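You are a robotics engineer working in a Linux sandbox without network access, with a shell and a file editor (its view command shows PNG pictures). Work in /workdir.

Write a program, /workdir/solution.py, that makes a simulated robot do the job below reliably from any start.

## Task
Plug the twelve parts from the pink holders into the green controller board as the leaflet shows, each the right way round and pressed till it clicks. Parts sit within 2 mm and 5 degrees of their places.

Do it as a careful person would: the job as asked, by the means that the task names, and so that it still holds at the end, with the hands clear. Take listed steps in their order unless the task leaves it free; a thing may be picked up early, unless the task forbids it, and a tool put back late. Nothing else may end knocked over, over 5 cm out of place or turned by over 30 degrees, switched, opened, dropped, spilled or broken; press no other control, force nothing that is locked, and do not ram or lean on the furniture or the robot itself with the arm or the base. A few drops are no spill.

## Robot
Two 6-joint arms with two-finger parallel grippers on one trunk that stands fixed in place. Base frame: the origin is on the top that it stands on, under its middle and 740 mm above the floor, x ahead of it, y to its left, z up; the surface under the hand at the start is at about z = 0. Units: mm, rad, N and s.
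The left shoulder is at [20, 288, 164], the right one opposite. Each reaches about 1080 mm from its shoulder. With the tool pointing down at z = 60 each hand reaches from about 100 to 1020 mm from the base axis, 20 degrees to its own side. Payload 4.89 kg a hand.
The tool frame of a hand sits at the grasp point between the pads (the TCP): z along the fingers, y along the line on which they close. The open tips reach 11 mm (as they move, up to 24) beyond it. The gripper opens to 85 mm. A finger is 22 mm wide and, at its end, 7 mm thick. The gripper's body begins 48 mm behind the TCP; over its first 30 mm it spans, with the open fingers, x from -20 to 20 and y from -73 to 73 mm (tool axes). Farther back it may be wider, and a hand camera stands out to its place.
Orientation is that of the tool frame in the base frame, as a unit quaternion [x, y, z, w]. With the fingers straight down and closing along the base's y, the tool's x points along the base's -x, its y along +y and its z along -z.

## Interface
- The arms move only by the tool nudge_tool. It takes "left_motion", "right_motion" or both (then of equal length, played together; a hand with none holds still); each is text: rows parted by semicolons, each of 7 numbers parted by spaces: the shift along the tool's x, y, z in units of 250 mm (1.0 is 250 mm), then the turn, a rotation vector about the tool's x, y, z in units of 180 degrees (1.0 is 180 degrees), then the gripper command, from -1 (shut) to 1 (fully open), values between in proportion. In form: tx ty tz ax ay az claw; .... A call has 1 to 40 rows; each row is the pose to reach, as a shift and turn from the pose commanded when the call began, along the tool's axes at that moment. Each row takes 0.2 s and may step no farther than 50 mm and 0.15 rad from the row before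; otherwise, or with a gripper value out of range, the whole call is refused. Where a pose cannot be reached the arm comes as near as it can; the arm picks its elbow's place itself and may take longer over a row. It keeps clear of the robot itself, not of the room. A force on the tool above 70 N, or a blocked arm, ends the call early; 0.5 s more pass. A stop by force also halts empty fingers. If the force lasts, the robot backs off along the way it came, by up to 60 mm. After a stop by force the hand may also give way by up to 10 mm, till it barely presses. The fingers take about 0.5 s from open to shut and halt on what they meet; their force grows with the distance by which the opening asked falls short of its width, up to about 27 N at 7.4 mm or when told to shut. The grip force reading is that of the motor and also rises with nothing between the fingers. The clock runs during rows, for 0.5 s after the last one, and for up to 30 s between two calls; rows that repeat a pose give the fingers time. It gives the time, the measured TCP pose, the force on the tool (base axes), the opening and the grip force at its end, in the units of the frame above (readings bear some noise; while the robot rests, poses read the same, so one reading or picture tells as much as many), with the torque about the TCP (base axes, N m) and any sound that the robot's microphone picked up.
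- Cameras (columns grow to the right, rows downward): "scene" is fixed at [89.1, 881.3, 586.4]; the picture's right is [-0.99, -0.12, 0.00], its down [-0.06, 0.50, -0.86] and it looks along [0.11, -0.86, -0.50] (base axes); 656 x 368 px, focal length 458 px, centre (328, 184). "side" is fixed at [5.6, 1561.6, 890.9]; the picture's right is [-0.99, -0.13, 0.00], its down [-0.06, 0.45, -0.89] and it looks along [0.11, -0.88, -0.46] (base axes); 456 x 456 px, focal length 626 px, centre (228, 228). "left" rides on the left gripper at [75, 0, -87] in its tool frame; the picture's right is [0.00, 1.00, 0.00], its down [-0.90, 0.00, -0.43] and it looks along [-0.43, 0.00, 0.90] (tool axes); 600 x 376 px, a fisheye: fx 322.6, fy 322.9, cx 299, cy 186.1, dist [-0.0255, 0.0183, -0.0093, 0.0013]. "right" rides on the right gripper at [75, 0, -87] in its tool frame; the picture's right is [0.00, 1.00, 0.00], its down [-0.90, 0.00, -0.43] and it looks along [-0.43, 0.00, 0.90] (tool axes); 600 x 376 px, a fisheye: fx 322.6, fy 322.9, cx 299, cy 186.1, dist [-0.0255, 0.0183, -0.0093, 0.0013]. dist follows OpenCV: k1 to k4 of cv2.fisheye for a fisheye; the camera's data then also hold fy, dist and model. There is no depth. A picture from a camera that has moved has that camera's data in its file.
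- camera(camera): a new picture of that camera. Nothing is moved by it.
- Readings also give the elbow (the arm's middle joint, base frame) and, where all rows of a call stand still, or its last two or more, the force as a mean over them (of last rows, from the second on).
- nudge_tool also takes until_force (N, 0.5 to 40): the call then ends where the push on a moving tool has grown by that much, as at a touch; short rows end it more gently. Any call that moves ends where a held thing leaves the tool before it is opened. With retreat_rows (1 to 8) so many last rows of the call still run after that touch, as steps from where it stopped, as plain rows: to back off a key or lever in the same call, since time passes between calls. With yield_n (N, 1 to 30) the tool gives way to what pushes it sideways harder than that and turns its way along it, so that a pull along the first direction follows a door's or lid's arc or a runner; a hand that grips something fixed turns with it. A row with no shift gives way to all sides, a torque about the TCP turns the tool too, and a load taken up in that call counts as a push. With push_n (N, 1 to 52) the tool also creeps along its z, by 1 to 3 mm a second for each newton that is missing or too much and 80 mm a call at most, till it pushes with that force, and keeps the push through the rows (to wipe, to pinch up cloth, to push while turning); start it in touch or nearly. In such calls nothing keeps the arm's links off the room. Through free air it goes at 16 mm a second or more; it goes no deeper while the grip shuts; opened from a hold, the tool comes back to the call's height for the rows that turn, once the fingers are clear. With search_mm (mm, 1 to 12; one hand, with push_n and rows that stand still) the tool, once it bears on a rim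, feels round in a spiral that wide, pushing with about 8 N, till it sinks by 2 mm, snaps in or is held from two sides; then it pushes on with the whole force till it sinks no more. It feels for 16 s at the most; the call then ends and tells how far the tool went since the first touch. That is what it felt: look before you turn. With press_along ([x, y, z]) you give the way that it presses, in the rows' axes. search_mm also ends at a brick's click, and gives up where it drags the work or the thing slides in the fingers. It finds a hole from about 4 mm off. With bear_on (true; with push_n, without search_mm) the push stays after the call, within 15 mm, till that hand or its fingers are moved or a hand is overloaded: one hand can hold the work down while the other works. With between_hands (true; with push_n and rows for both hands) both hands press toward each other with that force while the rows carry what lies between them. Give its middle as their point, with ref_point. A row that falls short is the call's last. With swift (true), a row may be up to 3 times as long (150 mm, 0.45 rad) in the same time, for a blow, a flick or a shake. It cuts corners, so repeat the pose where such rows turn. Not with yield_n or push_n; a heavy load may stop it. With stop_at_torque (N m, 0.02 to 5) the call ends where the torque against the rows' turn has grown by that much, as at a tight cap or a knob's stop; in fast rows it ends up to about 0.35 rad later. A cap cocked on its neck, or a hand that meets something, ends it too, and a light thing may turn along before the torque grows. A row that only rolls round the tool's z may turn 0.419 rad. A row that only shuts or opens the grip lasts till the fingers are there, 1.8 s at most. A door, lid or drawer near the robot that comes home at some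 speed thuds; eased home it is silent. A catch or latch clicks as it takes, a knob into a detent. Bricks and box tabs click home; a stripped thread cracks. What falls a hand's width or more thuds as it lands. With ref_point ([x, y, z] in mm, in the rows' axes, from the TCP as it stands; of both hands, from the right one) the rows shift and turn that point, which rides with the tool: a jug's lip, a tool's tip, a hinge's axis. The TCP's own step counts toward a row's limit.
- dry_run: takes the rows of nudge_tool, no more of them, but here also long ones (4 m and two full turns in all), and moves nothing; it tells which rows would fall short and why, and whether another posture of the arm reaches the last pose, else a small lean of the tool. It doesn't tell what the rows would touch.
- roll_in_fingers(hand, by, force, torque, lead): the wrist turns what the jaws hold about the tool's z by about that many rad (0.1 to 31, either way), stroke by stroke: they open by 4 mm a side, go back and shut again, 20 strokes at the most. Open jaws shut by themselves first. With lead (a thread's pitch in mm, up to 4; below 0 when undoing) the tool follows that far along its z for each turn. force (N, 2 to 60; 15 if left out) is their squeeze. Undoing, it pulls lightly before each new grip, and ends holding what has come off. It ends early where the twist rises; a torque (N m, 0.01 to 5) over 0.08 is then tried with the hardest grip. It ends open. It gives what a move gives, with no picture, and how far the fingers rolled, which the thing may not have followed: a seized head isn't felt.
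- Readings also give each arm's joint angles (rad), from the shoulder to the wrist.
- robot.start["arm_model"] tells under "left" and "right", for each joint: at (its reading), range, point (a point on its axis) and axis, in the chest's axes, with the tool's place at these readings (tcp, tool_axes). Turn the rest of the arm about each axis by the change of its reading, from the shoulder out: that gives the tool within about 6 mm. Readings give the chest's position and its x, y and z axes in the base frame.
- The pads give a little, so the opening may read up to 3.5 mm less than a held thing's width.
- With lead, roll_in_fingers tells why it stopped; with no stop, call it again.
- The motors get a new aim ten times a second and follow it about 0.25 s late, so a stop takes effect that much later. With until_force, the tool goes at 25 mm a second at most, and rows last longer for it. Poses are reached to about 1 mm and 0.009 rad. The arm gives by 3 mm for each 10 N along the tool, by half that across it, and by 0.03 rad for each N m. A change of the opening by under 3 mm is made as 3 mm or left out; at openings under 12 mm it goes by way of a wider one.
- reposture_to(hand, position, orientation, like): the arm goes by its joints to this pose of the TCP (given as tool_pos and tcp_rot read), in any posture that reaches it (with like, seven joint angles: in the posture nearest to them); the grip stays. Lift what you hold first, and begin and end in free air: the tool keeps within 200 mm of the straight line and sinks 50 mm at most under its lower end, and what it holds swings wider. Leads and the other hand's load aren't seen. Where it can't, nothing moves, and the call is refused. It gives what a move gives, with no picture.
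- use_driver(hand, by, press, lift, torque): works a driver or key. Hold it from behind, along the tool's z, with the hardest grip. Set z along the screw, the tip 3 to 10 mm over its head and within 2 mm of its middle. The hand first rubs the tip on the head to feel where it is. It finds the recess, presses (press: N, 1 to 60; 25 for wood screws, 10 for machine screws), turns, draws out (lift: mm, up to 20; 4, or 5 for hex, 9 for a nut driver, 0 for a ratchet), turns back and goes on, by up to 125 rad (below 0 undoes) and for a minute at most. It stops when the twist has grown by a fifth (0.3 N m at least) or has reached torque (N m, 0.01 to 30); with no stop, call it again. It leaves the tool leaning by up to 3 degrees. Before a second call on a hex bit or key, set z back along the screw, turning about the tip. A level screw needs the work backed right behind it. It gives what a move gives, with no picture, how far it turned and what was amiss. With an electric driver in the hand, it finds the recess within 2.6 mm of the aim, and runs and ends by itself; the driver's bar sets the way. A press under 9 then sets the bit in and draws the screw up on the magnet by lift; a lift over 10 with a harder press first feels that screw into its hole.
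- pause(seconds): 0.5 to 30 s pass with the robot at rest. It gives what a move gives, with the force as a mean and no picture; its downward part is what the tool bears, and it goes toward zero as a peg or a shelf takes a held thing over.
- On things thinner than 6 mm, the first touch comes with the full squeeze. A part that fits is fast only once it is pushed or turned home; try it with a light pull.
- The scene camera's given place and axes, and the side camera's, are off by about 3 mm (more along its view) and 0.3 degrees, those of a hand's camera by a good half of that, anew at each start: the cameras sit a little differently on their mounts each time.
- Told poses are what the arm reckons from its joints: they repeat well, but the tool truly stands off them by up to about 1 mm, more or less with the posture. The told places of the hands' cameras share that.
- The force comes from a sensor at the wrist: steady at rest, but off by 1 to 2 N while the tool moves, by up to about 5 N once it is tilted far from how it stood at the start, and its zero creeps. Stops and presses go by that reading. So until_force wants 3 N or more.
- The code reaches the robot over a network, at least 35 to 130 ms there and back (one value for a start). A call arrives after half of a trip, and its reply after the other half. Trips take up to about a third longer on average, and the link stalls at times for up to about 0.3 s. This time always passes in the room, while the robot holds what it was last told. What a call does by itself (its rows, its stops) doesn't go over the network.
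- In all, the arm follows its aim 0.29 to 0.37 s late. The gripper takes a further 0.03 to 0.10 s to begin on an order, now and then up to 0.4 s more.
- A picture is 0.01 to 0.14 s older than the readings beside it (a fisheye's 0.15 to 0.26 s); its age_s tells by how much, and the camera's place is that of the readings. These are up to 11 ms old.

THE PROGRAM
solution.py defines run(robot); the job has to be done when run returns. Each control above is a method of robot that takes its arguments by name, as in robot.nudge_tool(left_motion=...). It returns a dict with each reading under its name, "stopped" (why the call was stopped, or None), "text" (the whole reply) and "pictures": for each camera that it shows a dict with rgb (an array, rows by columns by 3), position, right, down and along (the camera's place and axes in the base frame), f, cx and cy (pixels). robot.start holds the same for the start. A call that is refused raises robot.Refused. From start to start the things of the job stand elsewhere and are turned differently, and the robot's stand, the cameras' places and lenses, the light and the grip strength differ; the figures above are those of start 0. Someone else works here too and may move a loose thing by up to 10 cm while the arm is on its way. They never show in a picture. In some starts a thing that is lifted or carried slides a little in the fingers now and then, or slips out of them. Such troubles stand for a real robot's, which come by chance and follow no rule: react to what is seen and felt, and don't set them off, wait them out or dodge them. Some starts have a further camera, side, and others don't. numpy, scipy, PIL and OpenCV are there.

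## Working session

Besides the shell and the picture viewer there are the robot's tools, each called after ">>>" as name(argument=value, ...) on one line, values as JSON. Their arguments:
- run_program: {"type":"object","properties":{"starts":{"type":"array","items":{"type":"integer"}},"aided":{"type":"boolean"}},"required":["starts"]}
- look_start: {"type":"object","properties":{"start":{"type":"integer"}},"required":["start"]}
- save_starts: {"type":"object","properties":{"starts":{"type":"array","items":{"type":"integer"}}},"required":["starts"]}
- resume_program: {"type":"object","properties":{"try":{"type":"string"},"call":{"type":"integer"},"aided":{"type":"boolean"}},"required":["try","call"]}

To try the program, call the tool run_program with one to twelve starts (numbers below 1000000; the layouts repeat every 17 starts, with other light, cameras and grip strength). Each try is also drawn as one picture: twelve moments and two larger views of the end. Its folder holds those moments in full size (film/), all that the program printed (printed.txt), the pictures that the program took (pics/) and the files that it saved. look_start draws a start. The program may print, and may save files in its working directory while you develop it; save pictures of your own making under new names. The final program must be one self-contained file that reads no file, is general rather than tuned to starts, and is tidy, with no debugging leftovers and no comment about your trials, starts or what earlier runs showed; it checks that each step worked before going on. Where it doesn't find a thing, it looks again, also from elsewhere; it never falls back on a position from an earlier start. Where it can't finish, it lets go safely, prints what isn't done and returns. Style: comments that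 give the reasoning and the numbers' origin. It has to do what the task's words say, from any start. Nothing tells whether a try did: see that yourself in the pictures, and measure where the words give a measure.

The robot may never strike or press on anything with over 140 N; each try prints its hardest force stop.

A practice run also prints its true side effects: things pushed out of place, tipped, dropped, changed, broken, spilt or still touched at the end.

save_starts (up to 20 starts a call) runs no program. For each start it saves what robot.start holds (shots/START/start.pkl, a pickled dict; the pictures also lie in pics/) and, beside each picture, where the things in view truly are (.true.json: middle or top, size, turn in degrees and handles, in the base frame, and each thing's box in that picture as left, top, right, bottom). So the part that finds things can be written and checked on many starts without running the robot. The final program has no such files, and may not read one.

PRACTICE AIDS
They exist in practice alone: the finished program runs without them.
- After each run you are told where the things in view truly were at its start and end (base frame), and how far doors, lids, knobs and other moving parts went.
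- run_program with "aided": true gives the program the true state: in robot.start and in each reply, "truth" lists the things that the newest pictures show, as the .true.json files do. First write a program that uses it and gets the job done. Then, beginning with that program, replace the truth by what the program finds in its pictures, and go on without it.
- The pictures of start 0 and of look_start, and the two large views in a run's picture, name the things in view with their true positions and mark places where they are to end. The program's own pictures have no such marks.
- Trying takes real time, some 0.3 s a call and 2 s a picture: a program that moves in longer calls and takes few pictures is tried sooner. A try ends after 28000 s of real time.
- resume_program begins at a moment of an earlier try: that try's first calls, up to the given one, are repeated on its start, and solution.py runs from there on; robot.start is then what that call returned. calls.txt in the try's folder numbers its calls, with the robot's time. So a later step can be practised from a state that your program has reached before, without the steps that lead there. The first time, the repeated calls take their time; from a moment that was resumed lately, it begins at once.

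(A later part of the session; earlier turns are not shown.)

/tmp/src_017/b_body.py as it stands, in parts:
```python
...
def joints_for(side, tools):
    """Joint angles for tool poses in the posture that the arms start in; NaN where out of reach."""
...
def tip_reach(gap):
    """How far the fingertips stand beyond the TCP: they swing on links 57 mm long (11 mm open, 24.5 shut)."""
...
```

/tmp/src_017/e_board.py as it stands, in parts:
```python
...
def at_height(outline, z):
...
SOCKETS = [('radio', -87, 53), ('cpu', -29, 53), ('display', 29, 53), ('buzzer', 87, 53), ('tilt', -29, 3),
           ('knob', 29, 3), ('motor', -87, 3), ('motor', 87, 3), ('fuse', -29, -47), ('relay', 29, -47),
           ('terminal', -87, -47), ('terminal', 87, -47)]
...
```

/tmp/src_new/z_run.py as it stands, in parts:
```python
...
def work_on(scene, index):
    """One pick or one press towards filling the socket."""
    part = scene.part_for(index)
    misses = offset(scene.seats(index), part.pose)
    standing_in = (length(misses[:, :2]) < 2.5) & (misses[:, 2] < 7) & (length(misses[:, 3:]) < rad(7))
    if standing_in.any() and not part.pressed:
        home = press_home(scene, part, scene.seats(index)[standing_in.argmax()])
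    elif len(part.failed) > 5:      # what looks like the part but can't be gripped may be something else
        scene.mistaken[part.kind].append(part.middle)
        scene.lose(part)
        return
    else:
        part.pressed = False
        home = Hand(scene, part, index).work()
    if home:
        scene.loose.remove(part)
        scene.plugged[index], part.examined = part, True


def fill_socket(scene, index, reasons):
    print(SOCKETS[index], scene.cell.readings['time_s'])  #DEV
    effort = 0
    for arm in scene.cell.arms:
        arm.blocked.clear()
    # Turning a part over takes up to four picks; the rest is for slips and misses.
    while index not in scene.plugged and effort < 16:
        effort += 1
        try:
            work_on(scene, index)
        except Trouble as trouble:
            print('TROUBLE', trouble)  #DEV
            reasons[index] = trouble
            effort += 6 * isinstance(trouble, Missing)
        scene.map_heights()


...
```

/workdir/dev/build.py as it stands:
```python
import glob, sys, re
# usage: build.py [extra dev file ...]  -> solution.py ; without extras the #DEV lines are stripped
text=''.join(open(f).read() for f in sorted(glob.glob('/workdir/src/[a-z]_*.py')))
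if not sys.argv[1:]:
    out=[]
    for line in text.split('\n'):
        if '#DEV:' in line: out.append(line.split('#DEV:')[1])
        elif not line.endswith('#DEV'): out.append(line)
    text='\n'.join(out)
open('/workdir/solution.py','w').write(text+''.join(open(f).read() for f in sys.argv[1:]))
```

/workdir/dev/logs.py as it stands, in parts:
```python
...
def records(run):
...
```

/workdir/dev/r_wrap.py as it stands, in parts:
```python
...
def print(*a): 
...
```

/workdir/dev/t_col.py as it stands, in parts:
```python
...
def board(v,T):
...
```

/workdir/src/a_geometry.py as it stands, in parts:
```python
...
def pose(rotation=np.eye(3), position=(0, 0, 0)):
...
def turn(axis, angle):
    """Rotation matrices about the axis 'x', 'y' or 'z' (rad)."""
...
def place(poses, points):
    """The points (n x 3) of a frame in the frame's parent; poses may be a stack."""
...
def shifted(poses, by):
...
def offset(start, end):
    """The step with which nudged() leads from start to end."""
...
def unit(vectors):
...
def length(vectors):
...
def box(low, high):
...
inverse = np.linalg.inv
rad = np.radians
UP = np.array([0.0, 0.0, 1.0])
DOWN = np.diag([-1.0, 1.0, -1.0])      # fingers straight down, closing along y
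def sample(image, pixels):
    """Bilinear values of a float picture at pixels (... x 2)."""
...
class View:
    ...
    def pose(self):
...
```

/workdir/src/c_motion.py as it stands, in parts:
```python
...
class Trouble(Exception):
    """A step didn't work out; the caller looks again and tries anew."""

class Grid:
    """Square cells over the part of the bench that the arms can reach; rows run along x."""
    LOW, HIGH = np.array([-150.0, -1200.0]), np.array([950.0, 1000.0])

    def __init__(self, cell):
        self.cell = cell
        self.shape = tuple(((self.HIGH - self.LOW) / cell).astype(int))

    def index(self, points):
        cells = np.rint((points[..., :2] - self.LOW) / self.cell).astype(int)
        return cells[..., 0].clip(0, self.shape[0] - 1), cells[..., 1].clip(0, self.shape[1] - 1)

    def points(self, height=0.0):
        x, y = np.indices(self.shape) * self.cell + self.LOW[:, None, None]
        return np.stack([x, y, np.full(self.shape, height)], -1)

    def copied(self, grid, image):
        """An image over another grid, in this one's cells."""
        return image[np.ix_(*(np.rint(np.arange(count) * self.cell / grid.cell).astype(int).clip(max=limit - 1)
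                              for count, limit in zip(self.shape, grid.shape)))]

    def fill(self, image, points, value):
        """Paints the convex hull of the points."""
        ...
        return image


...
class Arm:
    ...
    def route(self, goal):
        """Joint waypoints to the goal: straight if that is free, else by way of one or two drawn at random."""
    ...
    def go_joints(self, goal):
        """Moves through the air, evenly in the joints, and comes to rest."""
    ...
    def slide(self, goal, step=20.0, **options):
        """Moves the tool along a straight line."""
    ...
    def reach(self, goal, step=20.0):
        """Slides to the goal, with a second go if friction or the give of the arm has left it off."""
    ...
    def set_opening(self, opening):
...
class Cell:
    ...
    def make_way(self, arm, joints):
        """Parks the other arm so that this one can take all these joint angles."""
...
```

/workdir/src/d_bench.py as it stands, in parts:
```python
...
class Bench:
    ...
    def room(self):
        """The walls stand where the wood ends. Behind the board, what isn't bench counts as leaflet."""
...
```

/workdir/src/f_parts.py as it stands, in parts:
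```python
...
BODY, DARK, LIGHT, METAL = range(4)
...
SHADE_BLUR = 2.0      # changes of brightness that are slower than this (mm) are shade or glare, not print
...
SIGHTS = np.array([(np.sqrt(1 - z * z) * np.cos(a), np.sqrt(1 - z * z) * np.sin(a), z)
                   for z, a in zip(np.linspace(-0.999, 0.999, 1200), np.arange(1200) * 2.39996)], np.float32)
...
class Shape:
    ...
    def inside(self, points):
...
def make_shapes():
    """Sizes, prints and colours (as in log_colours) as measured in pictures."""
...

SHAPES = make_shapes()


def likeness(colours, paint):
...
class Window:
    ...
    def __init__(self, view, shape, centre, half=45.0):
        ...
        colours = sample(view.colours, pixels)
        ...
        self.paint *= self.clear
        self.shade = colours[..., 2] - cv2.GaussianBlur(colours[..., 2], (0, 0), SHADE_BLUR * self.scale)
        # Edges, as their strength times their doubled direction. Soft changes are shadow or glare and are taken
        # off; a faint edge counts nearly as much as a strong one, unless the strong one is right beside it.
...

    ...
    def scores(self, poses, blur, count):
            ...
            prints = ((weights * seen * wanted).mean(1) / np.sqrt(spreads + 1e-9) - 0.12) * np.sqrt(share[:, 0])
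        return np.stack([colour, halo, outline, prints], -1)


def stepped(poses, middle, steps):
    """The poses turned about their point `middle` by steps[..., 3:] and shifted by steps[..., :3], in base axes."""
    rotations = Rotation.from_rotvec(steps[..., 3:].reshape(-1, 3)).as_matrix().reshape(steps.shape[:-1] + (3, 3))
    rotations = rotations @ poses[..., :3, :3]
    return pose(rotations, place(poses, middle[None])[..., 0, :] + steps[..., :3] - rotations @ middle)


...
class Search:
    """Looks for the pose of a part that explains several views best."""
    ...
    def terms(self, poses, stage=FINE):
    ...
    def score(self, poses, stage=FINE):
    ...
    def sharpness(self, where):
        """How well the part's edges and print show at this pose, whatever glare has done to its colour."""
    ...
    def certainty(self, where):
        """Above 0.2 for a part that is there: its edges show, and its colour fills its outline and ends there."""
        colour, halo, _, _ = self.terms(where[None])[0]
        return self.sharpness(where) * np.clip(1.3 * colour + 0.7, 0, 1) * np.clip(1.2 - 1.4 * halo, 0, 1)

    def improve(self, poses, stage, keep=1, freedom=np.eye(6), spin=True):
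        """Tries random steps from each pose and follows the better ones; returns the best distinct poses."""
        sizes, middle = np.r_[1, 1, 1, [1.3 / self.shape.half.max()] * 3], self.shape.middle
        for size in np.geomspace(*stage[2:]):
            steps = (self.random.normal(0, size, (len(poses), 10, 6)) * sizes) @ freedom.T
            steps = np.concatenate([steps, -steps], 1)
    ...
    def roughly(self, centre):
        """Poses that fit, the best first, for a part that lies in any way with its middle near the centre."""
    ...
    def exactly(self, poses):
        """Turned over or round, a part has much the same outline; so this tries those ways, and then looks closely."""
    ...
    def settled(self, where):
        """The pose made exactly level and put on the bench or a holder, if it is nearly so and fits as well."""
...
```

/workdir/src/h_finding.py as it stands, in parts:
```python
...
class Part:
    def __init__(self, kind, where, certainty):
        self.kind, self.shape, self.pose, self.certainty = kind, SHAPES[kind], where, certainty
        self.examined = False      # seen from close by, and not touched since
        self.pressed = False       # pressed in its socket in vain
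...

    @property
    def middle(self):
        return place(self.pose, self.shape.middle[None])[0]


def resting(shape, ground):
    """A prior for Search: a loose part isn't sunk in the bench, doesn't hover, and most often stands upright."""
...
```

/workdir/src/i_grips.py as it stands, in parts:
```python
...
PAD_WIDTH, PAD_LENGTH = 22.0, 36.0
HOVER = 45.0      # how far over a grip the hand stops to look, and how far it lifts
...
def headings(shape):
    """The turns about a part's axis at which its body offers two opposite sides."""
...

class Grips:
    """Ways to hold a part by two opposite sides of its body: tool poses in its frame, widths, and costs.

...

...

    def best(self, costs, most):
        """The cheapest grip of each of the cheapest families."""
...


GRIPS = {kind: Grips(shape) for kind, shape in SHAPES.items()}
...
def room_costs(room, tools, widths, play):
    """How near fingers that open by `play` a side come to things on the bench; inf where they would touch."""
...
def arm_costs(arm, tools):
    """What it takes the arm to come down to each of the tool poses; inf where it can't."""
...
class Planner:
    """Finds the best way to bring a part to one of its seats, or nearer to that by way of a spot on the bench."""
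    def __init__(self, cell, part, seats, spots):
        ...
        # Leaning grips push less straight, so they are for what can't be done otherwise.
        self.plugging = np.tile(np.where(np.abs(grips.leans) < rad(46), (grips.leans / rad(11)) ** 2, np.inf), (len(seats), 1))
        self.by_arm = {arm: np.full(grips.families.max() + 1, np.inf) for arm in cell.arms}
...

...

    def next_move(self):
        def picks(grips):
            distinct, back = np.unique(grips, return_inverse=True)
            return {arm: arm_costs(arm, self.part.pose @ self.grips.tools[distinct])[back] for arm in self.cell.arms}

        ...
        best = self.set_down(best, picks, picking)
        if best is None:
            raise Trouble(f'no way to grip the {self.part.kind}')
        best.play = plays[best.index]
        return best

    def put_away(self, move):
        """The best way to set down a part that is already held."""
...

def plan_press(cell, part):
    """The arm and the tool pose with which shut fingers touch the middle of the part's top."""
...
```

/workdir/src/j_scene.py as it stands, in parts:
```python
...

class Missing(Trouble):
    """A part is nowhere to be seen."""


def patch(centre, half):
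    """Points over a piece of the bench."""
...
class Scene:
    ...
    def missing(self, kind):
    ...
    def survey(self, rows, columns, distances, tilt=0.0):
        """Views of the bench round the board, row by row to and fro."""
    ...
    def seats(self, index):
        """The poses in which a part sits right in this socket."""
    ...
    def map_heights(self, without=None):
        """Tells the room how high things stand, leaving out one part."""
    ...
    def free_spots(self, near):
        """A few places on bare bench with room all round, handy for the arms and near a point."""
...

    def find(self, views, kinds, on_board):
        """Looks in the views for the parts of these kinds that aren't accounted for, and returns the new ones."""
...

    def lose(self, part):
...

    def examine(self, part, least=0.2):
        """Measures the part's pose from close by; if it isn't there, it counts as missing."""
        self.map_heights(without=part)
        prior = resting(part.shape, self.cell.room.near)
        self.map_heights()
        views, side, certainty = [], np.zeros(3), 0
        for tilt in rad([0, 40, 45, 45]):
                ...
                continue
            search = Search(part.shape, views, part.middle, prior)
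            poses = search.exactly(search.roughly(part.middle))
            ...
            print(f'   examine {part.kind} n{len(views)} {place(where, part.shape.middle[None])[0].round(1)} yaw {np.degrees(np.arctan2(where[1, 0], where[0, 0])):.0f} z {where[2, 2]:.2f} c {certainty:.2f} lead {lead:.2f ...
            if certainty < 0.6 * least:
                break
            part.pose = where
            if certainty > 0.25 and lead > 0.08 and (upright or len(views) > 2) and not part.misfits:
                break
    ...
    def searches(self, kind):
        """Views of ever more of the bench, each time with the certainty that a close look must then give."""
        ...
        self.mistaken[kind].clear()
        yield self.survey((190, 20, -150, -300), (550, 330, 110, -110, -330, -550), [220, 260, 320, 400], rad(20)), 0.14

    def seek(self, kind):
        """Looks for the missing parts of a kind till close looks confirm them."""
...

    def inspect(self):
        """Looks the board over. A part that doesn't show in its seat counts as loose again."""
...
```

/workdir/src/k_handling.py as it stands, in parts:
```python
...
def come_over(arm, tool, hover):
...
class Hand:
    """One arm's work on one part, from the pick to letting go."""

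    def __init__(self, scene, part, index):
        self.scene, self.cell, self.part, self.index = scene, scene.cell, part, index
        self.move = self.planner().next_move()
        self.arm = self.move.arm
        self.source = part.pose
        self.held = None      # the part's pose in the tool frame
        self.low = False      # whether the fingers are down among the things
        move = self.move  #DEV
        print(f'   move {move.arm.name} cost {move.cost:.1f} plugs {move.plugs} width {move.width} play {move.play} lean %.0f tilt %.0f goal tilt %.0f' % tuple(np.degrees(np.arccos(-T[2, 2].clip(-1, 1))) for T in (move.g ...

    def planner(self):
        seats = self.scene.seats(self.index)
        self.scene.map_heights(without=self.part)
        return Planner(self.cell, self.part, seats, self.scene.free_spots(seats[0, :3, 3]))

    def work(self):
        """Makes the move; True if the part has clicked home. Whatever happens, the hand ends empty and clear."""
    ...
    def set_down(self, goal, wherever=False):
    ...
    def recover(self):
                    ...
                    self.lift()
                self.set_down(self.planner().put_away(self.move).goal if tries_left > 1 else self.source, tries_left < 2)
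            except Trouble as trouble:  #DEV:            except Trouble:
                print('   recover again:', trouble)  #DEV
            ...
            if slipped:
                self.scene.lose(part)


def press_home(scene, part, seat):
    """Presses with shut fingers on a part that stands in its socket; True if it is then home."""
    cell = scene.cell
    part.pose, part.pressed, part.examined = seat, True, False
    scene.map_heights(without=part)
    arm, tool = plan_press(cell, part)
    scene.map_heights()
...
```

```bash
cd /workdir && cat dev/t_route.py; sed -n '/^\[98\]\|^\[10[0-9]\]/,/^\[153\]/p' runs/020_start33/out.txt | cut -c1-200 | uniq | head -50
```

```text
from lib import *
# replans every logged go_joints from its start to its end, and reports the worst clearances on the way
for run in sys.argv[1:]:
    S=Session(run); b=Bench()
    for i in [i for i in S.calls('map_bench/see/look') if i<42]: b.add(S.view(i))
    b.board=S.board; b.update(); sc=Scene(S.cell); sc.bench=b; sc.board=S.board; S.cell.room=b.room(); sc.map_heights()
    calls=S.calls('go_joints'); worst=[]; fails=0; t0=time.time(); vias=[]
    for i in calls:
        if i<42 or (i-1 in calls and S.log[i-1][1].keys()==S.log[i][1].keys()): continue
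        j=i
        while j+1 in calls and S.log[j+1][1].keys()==S.log[i][1].keys(): j+=1
        arm=next(a for a in S.cell.arms if a.name+'_motion' in S.log[i][1]); S.at(j); goal=arm.joints; S.at(i-1)
        try: way=[arm.joints]+arm.route(goal)
        except Trouble: print(i,'no route',arm.air_clearances(np.array([arm.joints,goal])).round()); continue
        q=np.concatenate([np.linspace(a,c,60) for a,c in zip(way,way[1:])]); c=arm.air_clearances(q); worst.append(c.min(0)); vias.append(len(way)-2)
        if 'carry' in S.log[i][0]:
            z=tool_at(arm.side,q)[:,:3,3]; print('   carry',i,'vias',len(way)-2,'max z',z[:,2].max().round(),'min x',z[:,0].min().round(),'len',length(np.diff(z,axis=0)).sum().round(),length(z[0]-z[-1]).round())
    print(run,len(worst),np.min(worst,0),np.bincount(vias),time.time()-t0)
[104]    examine buzzer n2 [ 440.  -277.1   12.4] yaw 110 z -0.05 c 0.42 lead 0.29 [0.48 0.   0.38 0.07]
[106]    examine buzzer n3 [ 439.8 -276.7   11.7] yaw 111 z -0.04 c 0.47 lead 0.31 [0.49 0.01 0.4  0.13]
[106]       truth [('buzzer', [439.0, -277.0, 12.0], 109.0, 91)]
[106]    move left cost 9.2 plugs False width 24.0 play 5.0 lean 60 tilt 33 goal tilt 60 [150.  84.   0.]
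[109]    hover 0.59 [ 0.22  0.36  0.03  1.46 -0.89 -0.08]
[111]    down [-0.02 -0.12 -0.88 -0.    0.    0.  ] None
[112]    gap 23.6 of 24.0 force [-0.2  0.7  1.8] 29.2
[117]    held 0.43 slid 0.0 [-0.77  0.54  0.  ] [ 0.   0.1 -0. ]
[119]    set down [ 0.2 -0.3 -1.8] [0.  2.  1.9]
[126]    examine buzzer n2 [150.5  83.4  10.3] yaw -33 z 1.00 c 0.51 lead 0.17 [0.75 0.05 0.33 0.36]
[126]       truth [('buzzer', [150.0, 83.0, 10.0], -33.0, 0)]
[126]    move left cost 2.1 plugs True width 24.0 play 5.0 lean 0 tilt 0 goal tilt 0 [ 364. -127.   14.]
[130]    hover 0.62 [ 0.06  0.09  0.    0.    0.   -0.  ]
[132]    down [ 0.39 -0.04  0.36 -0.    0.    0.  ] None
[133]    gap 23.9 of 24.0 force [-0.4 -0.3  0.4] 28.6
[135]    STOPPED stopped in row 9 (left hand): the held thing left the tool; the commanded pose is now the measured one
[135]    recover from: the left hand has lost its load
[136] TROUBLE the left hand has lost its load
[145]    found buzzer [118. -20.  11.] 0.39 in 3
[149]    examine buzzer n2 [117.9 -19.3  11.6] yaw -4 z 0.02 c 0.37 lead 0.22 [ 0.77  0.04  0.37 -0.  ]
[152]    examine buzzer n3 [117.4 -19.2  12.8] yaw -4 z -0.01 c 0.37 lead 0.18 [0.78 0.04 0.33 0.08]
[152]       truth [('buzzer', [116.0, -19.0, 12.0], -3.0, 91)]
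[152] TROUBLE no way to grip the buzzer
[152] ('tilt', -29, 3) 365.2
[156]    examine tilt n2 [414.6 219.3   8.4] yaw 23 z 1.00 c 0.39 lead 0.17 [0.66 0.05 0.24 0.31]
[156]       truth [('tilt', [413.0, 220.0, 8.0], 23.0, 0)]
[156]    move left cost 2.2 plugs True width 22.0 play 5.0 lean 0 tilt 0 goal tilt 0 [314. -11.  14.]
[161]    hover 0.67 [-0.85  0.77 -0.   -0.   -0.   -0.51]
[163]    down [ 0.58  0.35 -0.23 -0.    0.    0.01] None
[164]    gap 22.3 of 22.0 force [-0.1 -0.4  0.8] 28.3
[170]    held 0.41 slid 0.0 [-2.89 -0.59 -0.  ] [ 0. -1. -0.]
[170]    board 0.67 [-0.58 -0.36  0.    0.    0.   -0.  ]
[171]    aim [ 0.54 -0.34  8.93]
[172]    push [-0.06  0.86 -0.47] [ 0.2 -0.9  1.9] snap [[-0.6, 0.4, -5.5]] it sank and bears again, or is held from two sides; the comm
[174] ('knob', 29, 3) 428.8
[180]    examine knob n2 [ 427.8 -120.3   11.3] yaw 87 z 0.02 c 0.52 lead 0.14 [1.02 0.08 0.46 0.13]
[182]    examine knob n3 [ 427.8 -120.4   11.3] yaw 87 z 0.01 c 0.41 lead 0.09 [0.92 0.13 0.37 0.07]
[182]       truth [('knob', [427.0, -121.0, 11.0], -93.0, 90)]
[182]    move right cost 16.6 plugs False width 21.8 play 5.0 lean 105 tilt 17 goal tilt 15 [ 526. -348.   11.]
[188]    hover 0.35 [-0.96 -0.46  0.94  0.5  -1.08 -0.01]
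[190]    down [ 0.16  0.63  0.45  0.   -0.    0.  ] None
[191]    gap 21.7 of 21.8 force [ 1.4  2.2 -1.8] 28.8
[197]    held 0.16 slid 0.0 [-3.34  0.77  0.  ] [-0.   1.1 -0. ]
[199]    set down [ 0.7  0.1 -1.3] [-0.4 -0.2 -0.6]
[207]    examine knob n2 [ 517.5 -349.7   10.6] yaw -92 z 0.04 c 0.30 lead 0.06 [1.02 0.31 0.33 0.12]
[209]    examine knob n3 [ 517.7 -349.4   12. ] yaw 89 z 0.00 c 0.37 lead 0.04 [0.9  0.2  0.33 0.15]
[212]    examine knob n4 [ 518.2 -349.5   12.1] yaw -95 z 0.07 c 0.35 lead 0.09 [0.98 0.17 0.31 0.11]
[212]       truth [('knob', [516.0, -350.0, 11.0], 90.0, 90)]
[212]    move right cost 9.9 plugs False width 21.8 play 5.0 lean 45 tilt 42 goal tilt 45 [ 518. -348.    0.]
[217]    hover 0.43 [ 0.64  0.67  0.45  0.51 -0.46 -0.05]
```

View /workdir/runs/020_start33/film.png

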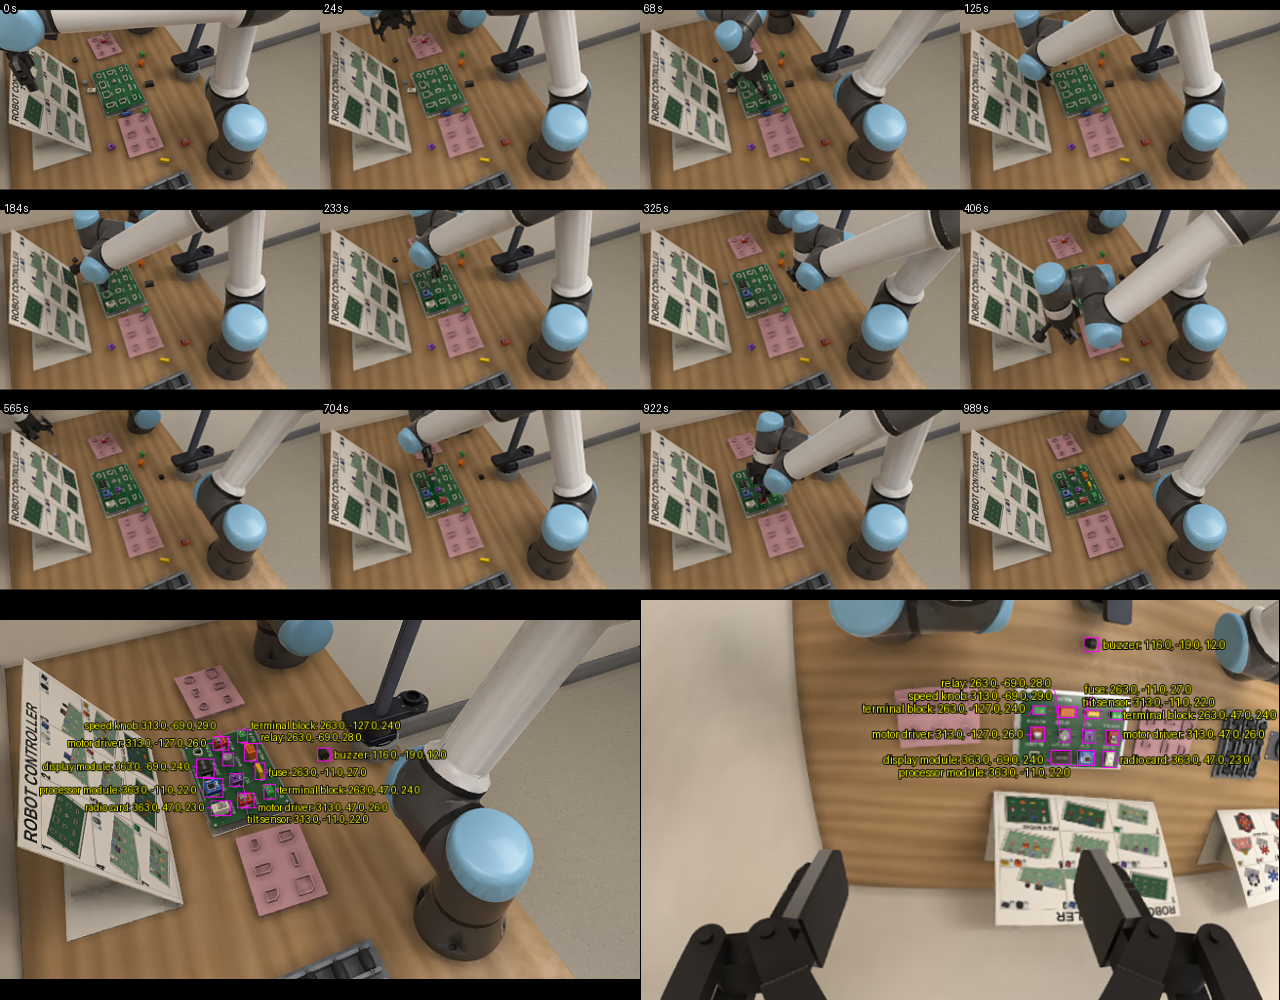

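```bash
cd /workdir && cp -r src /tmp/src_020 && python - <<'EOF'
import re
def sub(f,a,b,n=1):
    s=open(f).read(); assert s.count(a)>=1,(f,a); 
    if n==1: assert s.count(a)==1,(f,a,s.count(a))
    open(f,'w').write(s.replace(a,b))
F='src/f_parts.py'
sub(F,"""SHAPES = make_shapes()
""","""SHAPES = make_shapes()
GREYS = [kind for kind, shape in SHAPES.items() if length(shape.colour[:2]) < 0.4]      # no hue tells these apart
""")
sub(F,"""        self.shade = colours[..., 2] - cv2.GaussianBlur(colours[..., 2], (0, 0), SHADE_BLUR * self.scale)
""","""        self.brightness = colours[..., 2]
        self.shade = self.brightness - cv2.GaussianBlur(self.brightness, (0, 0), SHADE_BLUR * self.scale)
""")
sub(F,"""        return np.stack([colour, halo, outline, prints], -1)
""","""        return np.stack([colour, halo, outline, prints], -1)

    def tone(self, where):
        \"\"\"How bright the part's body would be at this pose.\"\"\"
        shape = self.shape
        sight = (SIGHTS @ ((self.eye - where[:3, 3]) @ where[:3, :3])).argmax()
        pixels = place(self.projection @ where, shape.points[(shape.face_weights[sight] > 0.1) & (shape.paints == BODY)])
        return np.median(sample(self.brightness, pixels[:, :2] / pixels[:, 2:]))
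""")
sub(F,"""        colour, halo, _, _ = self.terms(where[None])[0]
        return self.sharpness(where) * np.clip(1.3 * colour + 0.7, 0, 1) * np.clip(1.2 - 1.4 * halo, 0, 1)
""","""        colour, halo, _, _ = self.terms(where[None])[0]
        certainty = self.sharpness(where) * np.clip(1.3 * colour + 0.7, 0, 1) * np.clip(1.2 - 1.4 * halo, 0, 1)
        if length(self.shape.colour[:2]) > 0.4:
            return certainty
        # On the whole a grey body shows 0.4 +- 0.3 brighter than its paint; the knob's and the buzzer's are 0.9 apart.
        off = np.mean([window.tone(where) for window in self.windows]) - self.shape.colour[2] - 0.4
        return certainty * np.clip(1.5 - abs(off) / 0.8, 0.5, 1)
""")
F='src/h_finding.py'
sub(F,"""    def __init__(self, kind, where, certainty):
        self.kind, self.shape, self.pose, self.certainty = kind, SHAPES[kind], where, certainty
""","""    def __init__(self, kind, where, certainty):
        self.kind, self.pose, self.certainty = kind, where, certainty
""")
sub(F,"""    @property
    def middle(self):""","""    @property
    def shape(self):
        return SHAPES[self.kind]

    @property
    def middle(self):""")
F='src/j_scene.py'
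sub(F,'''    def examine(self, part, least=0.2):
        """Measures the part's pose from close by; if it isn't there, it counts as missing."""
        self.map_heights(without=part)
        prior = resting(part.shape, self.cell.room.near)
        self.map_heights()
''','''    def recognise(self, part, views, ground):
        """How certain the part is, its best pose, and by how much that leads over any that calls for another grip.

        A grey part may turn out to be another of the greys; the one that had that name then takes this one's.
        """
        plugged, fits = [other.kind for other in self.plugged.values()], []
        for kind in [kind for kind in GREYS if kind not in plugged] if part.kind in GREYS else [part.kind]:
            search = Search(SHAPES[kind], views, part.middle, resting(SHAPES[kind], ground))
            poses = search.exactly(search.roughly(part.middle))
            where = search.settled(poses[0])
            rivals = length(poses[:, :3, 2] - where[:3, 2]) > 0.5
            if where[2, 2] > 0.7 and SHAPES[kind].turns == 1:
                rivals |= length(poses[:, :3, 0] - where[:3, 0]) > 0.5
            scores = search.score(poses)
            fits.append((kind, search.certainty(where), where, scores[0] - scores[rivals].max(initial=0)))
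            print(f'   examine {kind} n{len(views)} {place(where, part.shape.middle[None])[0].round(1)} yaw {np.degrees(np.arctan2(where[1, 0], where[0, 0])):.0f} z {where[2, 2]:.2f} c {fits[-1][1]:.2f} lead {fits[-1][3]:.2f}', search.terms(where[None])[0]) if kind == part.kind or fits[-1][1] > 0.3 else 0  #DEV
        # It takes a clear sight of another kind to change the name.
        kind, *fit = max(fits, key=lambda fit: fit[1] if fit[0] == part.kind else min(fit[1] - 0.03, 5 * fit[1] - 1.25))
        if kind != part.kind:
            print('   RENAMED', part.kind, kind)  #DEV
            for other in self.loose:
                if other.kind == kind:
                    other.kind, other.examined = part.kind, False
            part.kind = kind
        return fit

    def examine(self, part, least=0.2):
        """Measures the part's pose from close by; if it isn't there, it counts as missing."""
        self.map_heights(without=part)
        ground = self.cell.room.near
        self.map_heights()
''')
s=open(F).read()
a=s.index("            search = Search(part.shape, views, part.middle, prior)"); b=s.index("            if certainty < 0.6 * least:")
s=s[:a]+"            certainty, where, lead = self.recognise(part, views, ground)\n"+s[b:]
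open(F,'w').write(s)
sub(F,"if certainty > 0.25 and lead > 0.08 and (upright or len(views) > 2) and not part.misfits:","if certainty > 0.25 and lead > 0.08 and (where[2, 2] > 0.7 or len(views) > 2) and not part.misfits:")
s=open(F).read()
a=s.index("    def seek(self, kind):"); b=s.index("    def inspect(self):")
s=s[:a]+'''    def confirm(self, kinds, least=0.2):
        """Examines the loose parts of these kinds that need it; a change of names may add to them."""
        for _ in range(6):
            part = next((part for part in self.loose if part.kind in kinds and not part.examined), None)
            if part:
                self.examine(part, least)

    def seek(self, kind):
        """Looks for the missing parts of a kind till close looks confirm them."""
        if kind in GREYS and kind not in self.last_seen:      # it may have been taken for one of the others
            self.confirm(GREYS)
        for views, least in self.searches(kind) if self.missing(kind) else ():
            for _ in range(3):
                found = self.find(views, [kind], True)
                self.confirm([kind], least)
                if not self.missing(kind):
                    return
                if not found:
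                    break

    def part_for(self, index):
        """The loose part for a socket, as seen from close by."""
        kind, seat = SOCKETS[index][0], self.seats(index)[0, :3, 3]

        def nearest():
            return sorted((part for part in self.loose if part.kind == kind), key=lambda part: length(part.middle - seat))

        for _ in range(3):
            if nearest() and not nearest()[0].examined:
                self.examine(nearest()[0])
        if self.missing(kind):
            self.seek(kind)
        for part in nearest():
            if part.examined:
                return part
        raise Missing(f'no {kind} to be seen')

'''+s[b:]
open(F,'w').write(s)
sub(F,"""        yield self.survey((190, 20, -150, -300), (550, 330, 110, -110, -330, -550), [220, 260, 320, 400], rad(20)), 0.14
""","""        yield self.survey((190, 20, -150, -300), range(550, -551, -220), [220, 260, 320, 400], rad(20)), 0.14
""")

F='src/i_grips.py'
s=open(F).read()
a=s.index("class Grips:"); b=s.index("    def best(self, costs, most):")
s=s[:a]+'''def clamps(shape):
    """A part's pairs of opposite faces: the pose of their middle (y across them), points on them, their distance."""
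    grid = np.mgrid[-20:20:0.7, -20:20:0.7].reshape(2, -1).T      # about half a square mm each
    for heading in headings(shape):
        along, half = shape.half if abs(np.cos(heading)) > 0.5 else shape.half[::-1]
        # A round body gives each pad a line to press on; it holds as well as a strip 14 mm wide.
        face = grid[(np.abs(grid) < (7 if shape.is_round else along, (shape.top - shape.bottom) / 2)).all(1)]
        face = at_height(face * (1 / 7 if shape.is_round else 1, 1), 0)[:, (0, 2, 1)]
        yield pose(turn('z', heading), UP * (shape.bottom + shape.top) / 2), face, 2 * half
    # A part that lies where the fingers can't get at its sides is taken by its top and its foot.
    ends = grid[shape.inside(at_height(grid, 1.2)) & shape.inside(at_height(grid, shape.height - 1.2))]
    for axes in turn('x', (-np.pi / 2, np.pi / 2)):
        yield pose(axes, shape.middle), at_height(ends, 0) @ axes, shape.height


class Grips:
    """Ways to hold a part by two opposite faces: tool poses in its frame, widths, and costs.

    The lean is the angle between the fingers and the part's axis. Grips of one family differ only in
    where the pads sit.
    """

    def __init__(self, shape):
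        rows, slants = [], turn('y', rad([-8, 8, -22, 22, *range(-165, 181, 15)])) @ DOWN
        for family, ((middle, face, width), axes) in enumerate(itertools.product(clamps(shape), slants)):
            x, _, z = (face @ axes).T
            for aside in (0, -5, 5, -10, 10):
                between = np.abs(x - aside) < PAD_WIDTH / 2
                for depth in (3.2, 4.5, 6.5, 8, 10.5, 13, 16) if between.any() else ():
                    tip = z[between].min() - 0.25 + depth
                    touched = face[between & (z < tip) & (z > tip - PAD_LENGTH)]
                    area = 0.5 * len(touched)
                    if area > 25 and tip < z.max() + 8:
                        cost = 200 / area + 8 / depth + (touched[:, 0].mean() / 5) ** 2 + abs(aside) / 8
                        rows.append((middle @ pose(axes, axes @ (aside, 0, tip - tip_reach(width))), width, cost, family))
        self.tools, self.widths, self.costs, self.families = map(np.array, zip(*rows))
        self.leans = np.arccos(-self.tools[:, 2, 2].clip(-1, 1))
        self.costs += 3 * (np.abs(self.tools[:, 2, 1]) > 0.5)      # a top and a foot are no smooth faces

'''+s[b:]
s=s.replace("np.abs(grips.leans)","grips.leans")
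open(F,'w').write(s)
EOF
grep -n "leans" src/i_grips.py src/k_handling.py | head -20
cat > dev/t_grips.py <<'EOF'
import sys; sys.path.insert(0,'/workdir/dev')
import time; t0=time.time()
from lib import *
print(time.time()-t0)
for k,g in GRIPS.items(): print(k,len(g.costs),(np.abs(g.tools[:,2,1])>.5).sum(),g.costs.min().round(2),g.costs[np.abs(g.tools[:,2,1])>.5].min(initial=99).round(2),np.unique(g.widths), g.tools[g.costs.argmin()][:3,3], [ (g.costs[(g.leans<.01)&(g.widths==w)].min(initial=99)).round(2) for w in np.unique(g.widths)])
EOF
python dev/t_grips.py; mv src /tmp/src_new; cp -r /tmp/src_020 src; sed -i 's/g.leans<.01/abs(g.leans)<.01/' dev/t_grips.py; python dev/t_grips.py; rm -r src; mv /tmp/src_new src
```

```text
src/i_grips.py:52:        self.leans = np.arccos(-self.tools[:, 2, 2].clip(-1, 1))
src/i_grips.py:122:        self.plugging = np.tile(np.where(grips.leans < rad(46), (grips.leans / rad(11)) ** 2, np.inf), (len(seats), 1))
src/i_grips.py:168:                later = np.minimum(later, np.where(grips.leans < rad(46), STANDING_UP, np.inf))
src/i_grips.py:233:    yaws, leans = np.array(list(itertools.product(rad(np.arange(0, 360, 30)), rad([0, -10, 10, -20, 20, -30, 30])))).T
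src/i_grips.py:234:    axes = part.pose[:3, :3] @ turn('z', yaws) @ turn('y', leans) @ DOWN
src/i_grips.py:236:    edges = np.c_[-PAD_WIDTH / 2 * np.sign(leans), 0 * leans, np.full(len(leans), tip_reach(0))]
src/i_grips.py:238:    costs = (leans / rad(11)) ** 2 + room_costs(cell.room, tools, np.zeros(len(tools)), 0)
3.145535469055176
radio 4869 1647 1.38 4.45 [19. 20. 32.] [-0.   -4.23 -4.54] [np.float64(99.0), np.float64(1.39), np.float64(1.52)]
cpu 4787 1599 1.38 4.38 [18. 30. 34.] [-4.06  0.   -3.89] [np.float64(99.0), np.float64(1.39), np.float64(1.39)]
display 4850 1660 1.38 4.04 [20. 26. 38.] [-4.14  0.   -4.2 ] [np.float64(99.0), np.float64(1.39), np.float64(1.39)]
buzzer 12658 1762 1.5 4.41 [20.5 24. ] [-2.11  0.   28.53] [np.float64(99.0), np.float64(1.5)]
tilt 4935 1695 1.39 4.38 [16.7 22. ] [ 0.    0.   24.37] [np.float64(99.0), np.float64(1.39)]
knob 12769 1849 1.33 4.16 [17.  21.8] [-6.15  0.   23.72] [np.float64(99.0), np.float64(1.37)]
motor 4844 1620 1.38 4.51 [22. 24. 28.] [-0.   -4.21 -4.45] [np.float64(1.39), np.float64(99.0), np.float64(1.39)]
fuse 3218 0 1.04 99.0 [ 9.  28.8] [ 0.   0.  35.1] [np.float64(1.04), np.float64(1.95)]
relay 4966 1654 1.04 4.31 [17.  28.5 29. ] [ 0.    0.   37.14] [np.float64(1.04), np.float64(99.0), np.float64(1.22)]
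terminal 4895 1591 1.07 4.83 [15.  21.8 24. ] [ 0.    0.   30.19] [np.float64(1.07), np.float64(99.0), np.float64(1.33)]
3.0646023750305176
radio 3224 0 1.43 99.0 [20. 32.] [-0.   -4.22 -4.5 ] [np.float64(1.46), np.float64(1.55)]
cpu 3184 0 1.43 99.0 [30. 34.] [-4.05  0.   -3.85] [np.float64(1.46), np.float64(1.46)]
display 3168 0 1.43 99.0 [26. 38.] [-4.13  0.   -4.16] [np.float64(1.46), np.float64(1.46)]
buzzer 10560 0 1.52 99.0 [24.] [-2.12  0.   28.61] [np.float64(1.52)]
tilt 3240 0 1.46 99.0 [22.] [ 0.    0.   24.37] [np.float64(1.46)]
knob 10944 0 1.34 99.0 [21.8] [-6.17  0.   23.77] [np.float64(1.39)]
motor 3216 0 1.43 99.0 [22. 28.] [-0.   -4.19 -4.4 ] [np.float64(1.46), np.float64(1.46)]
fuse 3240 0 1.04 99.0 [ 9.  28.8] [ 0.   0.  35.2] [np.float64(1.04), np.float64(1.89)]
relay 3312 0 1.08 99.0 [17. 29.] [ -0.   -16.14  17.5 ] [np.float64(1.1), np.float64(1.24)]
terminal 3288 0 1.11 99.0 [15. 24.] [ 0.    0.   30.14] [np.float64(1.11), np.float64(1.39)]
```

```bash
cd /workdir && python - <<'EOF'
def sub(f,a,b,n=1):
    s=open(f).read(); assert s.count(a)==1,(f,a,s.count(a))
    open(f,'w').write(s.replace(a,b))
F='src/i_grips.py'
sub(F,'''    costs = (leans / rad(11)) ** 2 + room_costs(cell.room, tools, np.zeros(len(tools)), 0)
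    costs = np.array([costs + arm_costs(arm, tools) + 0.01 * length(offset(arm.tool, tools) * (0.1, 0.1, 0.1, 9, 9, 9))
                      for arm in cell.arms])
    if not np.isfinite(costs.min()):
        raise Trouble(f'no way to press the {part.kind}')
    arm, best = np.unravel_index(costs.argmin(), costs.shape)
    return cell.arms[arm], tools[best]
''','''    arm, best = handiest(cell, part, (leans / rad(11)) ** 2, tools, tools)
    return arm, tools[best]


def plan_shove(cell, part, target):
    """The arm, and the tool poses between which shut fingers push the part along, if possible towards the target."""
    ways, yaws, leans, depths = np.array(list(itertools.product(
        rad(np.arange(0, 360, 30)), rad([0, 90, 180, 270]), rad([0, -15, 15, -30, 30]), (4, 7, 12)))).T
    pushes, axes = turn('z', ways)[..., 0], turn('z', ways + yaws) @ turn('y', leans) @ DOWN
    hull = place(part.pose, part.shape.hull) - part.middle
    tips = box((-PAD_WIDTH / 2, -9, -12), (PAD_WIDTH / 2, 9, 0)) @ axes.swapaxes(1, 2)
    behind = (hull @ pushes.T).min(0) - (tips @ pushes[..., None]).max((1, 2)) - 3
    over = hull[:, 2].max() - depths - tips[..., 2].min(1)
    tools = pose(axes, part.middle + behind[:, None] * pushes + np.outer(over, UP) - tip_reach(0) * axes[..., 2])
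    ends = shifted(tools, 33 * pushes)
    # A little chance keeps it from repeating a push that does nothing.
    costs = 12 / depths + (leans / rad(20)) ** 2 - 2 * pushes @ unit(target - part.middle)
    arm, best = handiest(cell, part, costs + np.repeat(2 * cell.random.random(12), len(costs) // 12), tools, ends)
    return arm, tools[best], ends[best]
''')
sub(F,'''def plan_press(cell, part):''','''def handiest(cell, part, costs, tools, ends):
    """Of several strokes with shut fingers, the arm and the number of the best."""
    costs = costs + room_costs(cell.room, tools, np.zeros(len(tools)), 0)
    costs = np.array([costs + np.maximum(arm_costs(arm, tools), arm_costs(arm, ends))
                      + 0.01 * length(offset(arm.tool, tools) * (0.1, 0.1, 0.1, 9, 9, 9)) for arm in cell.arms])
    if not np.isfinite(costs.min()):
        raise Stuck(f'no way to get at the {part.kind}')
    arm, best = np.unravel_index(costs.argmin(), costs.shape)
    return cell.arms[arm], best


def plan_press(cell, part):''')
sub(F,'''        if best is None:
            raise Trouble(f'no way to grip the {self.part.kind}')
        best.play = plays[best.index]
        return best
''','''        if best:
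            best.play = plays[best.index]
        return best
''')
sub(F,'''    def next_move(self):
''','''    def next_move(self):
        """None if the part can't be gripped as it lies."""
''')
sub('src/c_motion.py','''class Grid:
''','''class Stuck(Trouble):
    """Nothing more can be tried for a part as things are, so that there is little use in going on with it."""


class Grid:
''')
F='src/j_scene.py'
sub(F,'''class Missing(Trouble):
    """A part is nowhere to be seen."""


''','')
sub(F,"raise Missing(","raise Stuck(")
sub(F,'''    def find(self, views, kinds, on_board):''','''    def planner(self, part, index):
        seats = self.seats(index)
        self.map_heights(without=part)
        return Planner(self.cell, part, seats, self.free_spots(seats[0, :3, 3]))

    def find(self, views, kinds, on_board):''')
F='src/k_handling.py'
sub(F,'''    def __init__(self, scene, part, index):
        self.scene, self.cell, self.part, self.index = scene, scene.cell, part, index
        self.move = self.planner().next_move()
        self.arm = self.move.arm
''','''    def __init__(self, scene, part, index, move):
        self.scene, self.cell, self.part, self.index = scene, scene.cell, part, index
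        self.move, self.arm = move, move.arm
''')
sub(F,"        move = self.move  #DEV\n","")
sub(F,'''    def planner(self):
        seats = self.scene.seats(self.index)
        self.scene.map_heights(without=self.part)
        return Planner(self.cell, self.part, seats, self.scene.free_spots(seats[0, :3, 3]))

''','')
sub(F,'''                self.set_down(self.planner().put_away(self.move).goal if tries_left > 1 else self.source, tries_left < 2)
''','''                if tries_left > 1:
                    self.set_down(self.scene.planner(part, self.index).put_away(self.move).goal)
                else:
                    self.set_down(self.source, wherever=True)
''')
open(F,'a').write('''

def shove(scene, part):
    """Gives a part that no grip gets at a gentle push, so that it comes to lie otherwise."""
    scene.map_heights()
    part.examined = False
    arm, tool, end = plan_shove(scene.cell, part, (scene.free_spots(part.middle) + [scene.board[:3, 3]])[0])
    print('   shove', arm.name, tool[:3, 3].round(), end[:3, 3].round())  #DEV
    arm.set_opening(0)
    come_over(arm, tool, shifted(tool, HOVER * UP))
    try:
        if not arm.slide(tool, until_force=5)['stopped']:
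            arm.slide(end, until_force=7)
            way = (arm.tool - tool)[:3, 3] * (1, 1, 0)
            part.pose = shifted(part.pose, 0.85 * way)      # the fingers start a few mm short of it
            arm.slide(shifted(arm.tool, -3 * unit(way)))
    finally:
        arm.reach(shifted(arm.tool, HOVER * UP))
''')
F='src/z_run.py'
sub(F,'''    """One pick or one press towards filling the socket."""
    part = scene.part_for(index)
''','''    """One pick, press or shove towards filling the socket."""
    part, home = scene.part_for(index), False
''')
sub(F,'''        scene.lose(part)
        return
    else:
        part.pressed = False
        home = Hand(scene, part, index).work()
''','''        scene.lose(part)
    else:
        part.pressed = False
        move = scene.planner(part, index).next_move()
        if move:
            home = Hand(scene, part, index, move).work()
        else:
            shove(scene, part)
''')
sub(F,"isinstance(trouble, Missing)","isinstance(trouble, Stuck)")
EOF
grep -h -B1 "held thing left" runs/*/out.txt | grep STOPPED | cut -c1-60; python - <<'EOF'
import sys; sys.path.insert(0,'/workdir/dev')
from lib import *
for run in sorted(os.listdir('/workdir/runs')):
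    if not os.path.exists(f'/workdir/runs/{run}/out.txt') or not os.path.exists(f'/workdir/runs/{run}/log.pkl'): continue
    if 'held thing left' not in open(f'/workdir/runs/{run}/out.txt').read(): continue
    L=records(run)
    for i,(n,k,r) in enumerate(L):
        if 'held thing left' in (r.get('stopped') or ''):
            s='left' if 'left_motion' in k else 'right'
            print(run,i,n[11:],np.round(r[s+'_tool_pos']),np.round(L[i-1][2][s+'_tool_pos']))
EOF
```

```text
[252]    STOPPED stopped in row 11 (left hand): the held thi
[310]    STOPPED stopped in row 3 (right hand): the held thi
[388]    STOPPED stopped in row 15 (right hand): the held th
[135]    STOPPED stopped in row 9 (left hand): the held thin
[169]    STOPPED stopped in row 8 (left hand): the held thin
[1669]    STOPPED stopped in row 4 (right hand): the held th
017_start1 259 step/pick/slide [360.  78.  75.] [360.  78.  30.]
017_start1 376 carry/come_over/go/go_joints [ 323. -324.  236.] [ 208. -394.   85.]
019_start1 252 carry/come_over/go/go_joints [ 294. -174.   90.] [ 241. -168.   85.]
019_start2 310 work/plug/carry/slide [ 315. -576.   66.] [ 314. -577.   92.]
019_start2 388 carry/come_over/go/go_joints [ 444. -307.   90.] [ 181. -500.   74.]
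020_start33 135 carry/come_over/go/go_joints [295. -66. 101.] [151.  84.  76.]
020_start4 169 carry/come_over/go/go_joints [472.  98.  98.] [327. -27.  80.]
020_start4 1669 carry/come_over/go/go_joints [ 469. -519.   78.] [ 470. -520.   77.]
```

```bash
cd /workdir && cat > dev/r_drop.py <<'EOF'


# dev only: lets go of the load on the way now and then, to practise the recovery
_rng=None; _drops=0
_old_carry=Hand.carry
def _carry(self,goal):
    global _rng,_drops
    if _rng is None: _rng=np.random.default_rng(int(self.cell.robot.start['pictures']['scene']['rgb'].sum()))
    if _drops<6 and _rng.random()<0.4:
        _drops+=1
        arm,tool=self.arm,goal@inverse(self.held)
        f=_rng.choice([_rng.uniform(.1,.9),_rng.uniform(.6,.95),1.0])
        hover=shifted(tool,HOVER*UP)
        self.cell.make_way(arm,joints_for(arm.side,np.array([tool,hover])))
        way=[arm.joints]+arm.route(joints_for(arm.side,hover))
        q=np.concatenate([np.linspace(a,b,50) for a,b in zip(way,way[1:])])
        arm.go_joints(q[int(f*(len(q)-1))])
        print('   DROP',self.part.kind,arm.tool[:3,3].round(),f'{f:.2f}')
        arm.set_opening(self.move.width+14); arm.set_opening(0)
        raise Trouble('dropped for practice')
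    return _old_carry(self,goal)
Hand.carry=_carry
EOF
python dev/build.py && python dev/lint.py; python dev/build.py dev/r_wrap.py dev/r_drop.py; python dev/t_kind2.py 0 > /tmp/k0.txt & python dev/t_kind2.py 1 > /tmp/k1.txt; wait; cat /tmp/k0.txt /tmp/k1.txt | sort -k3,3 -k4,5 | cut -c1-100 | awk '{print}' | grep -E "buzzer|knob" | awk 'NR%3==0'; grep -c badc /tmp/k?.txt
```

```text
019 16 buzzer   t  0 rad 0.31 0.06 | dis 0.22 0.08 | buz 1.01 0.60 | kno 0.66 0.21 bright [3.45 4.1 
020 33 buzzer   t  0 rad 0.29 0.05 | dis 0.21 0.07 | buz 0.94 0.56 | kno 0.64 0.24 bright [3.34 4.06
020 5 buzzer   t  0 rad 0.25 0.05 | dis 0.18 0.07 | buz 0.88 0.50 | kno 0.65 0.19 bright [3.55 4.02 
019 1 buzzer   t 91 rad 0.15 0.05 | dis 0.18 0.07 | buz 0.66 0.34 | kno 0.55 0.14 bright [3.46 3.79 
019 16 buzzer   t 91 rad 0.23 0.06 | dis 0.18 0.11 | buz 0.57 0.33 | kno 0.60 0.15 bright [3.77 4.03
020 33 buzzer   t 91 rad 0.28 0.07 | dis 0.25 0.09 | buz 0.75 0.40 | kno 0.58 0.17 bright [3.28 3.77
020 5 buzzer   t 91 rad 0.32 0.06 | dis 0.27 0.12 | buz 0.77 0.39 | kno 0.47 0.16 bright [3.07 3.96 
019 14 buzzer   t180 rad 0.32 0.07 | dis 0.20 0.08 | buz 0.85 0.51 | kno 0.60 0.26 bright [3.51 4.04
019 14 knob     t  0 rad 0.33 0.13 | dis 0.04 0.02 | buz 0.39 0.14 | kno 0.94 0.51 bright [4.38 4.77
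020 3 knob     t  0 rad 0.33 0.11 | dis 0.11 0.04 | buz 0.52 0.14 | kno 0.87 0.43 bright [3.94 4.94 
020 5 knob     t  0 rad 0.33 0.12 | dis -0.02 0.02 | buz 0.36 0.14 | kno 1.05 0.58 bright [4.52 4.85
019 16 knob     t 90 rad 0.35 0.12 | dis 0.05 0.03 | buz 0.30 0.12 | kno 0.98 0.49 bright [4.28 4.68
020 33 knob     t 90 rad 0.34 0.12 | dis 0.08 0.06 | buz 0.39 0.15 | kno 1.02 0.53 bright [4.34 4.62
020 4 knob     t180 rad 0.39 0.13 | dis 0.14 0.04 | buz 0.69 0.23 | kno 1.09 0.58 bright [4.39 4.66 
/tmp/k0.txt:0
/tmp/k1.txt:0
```

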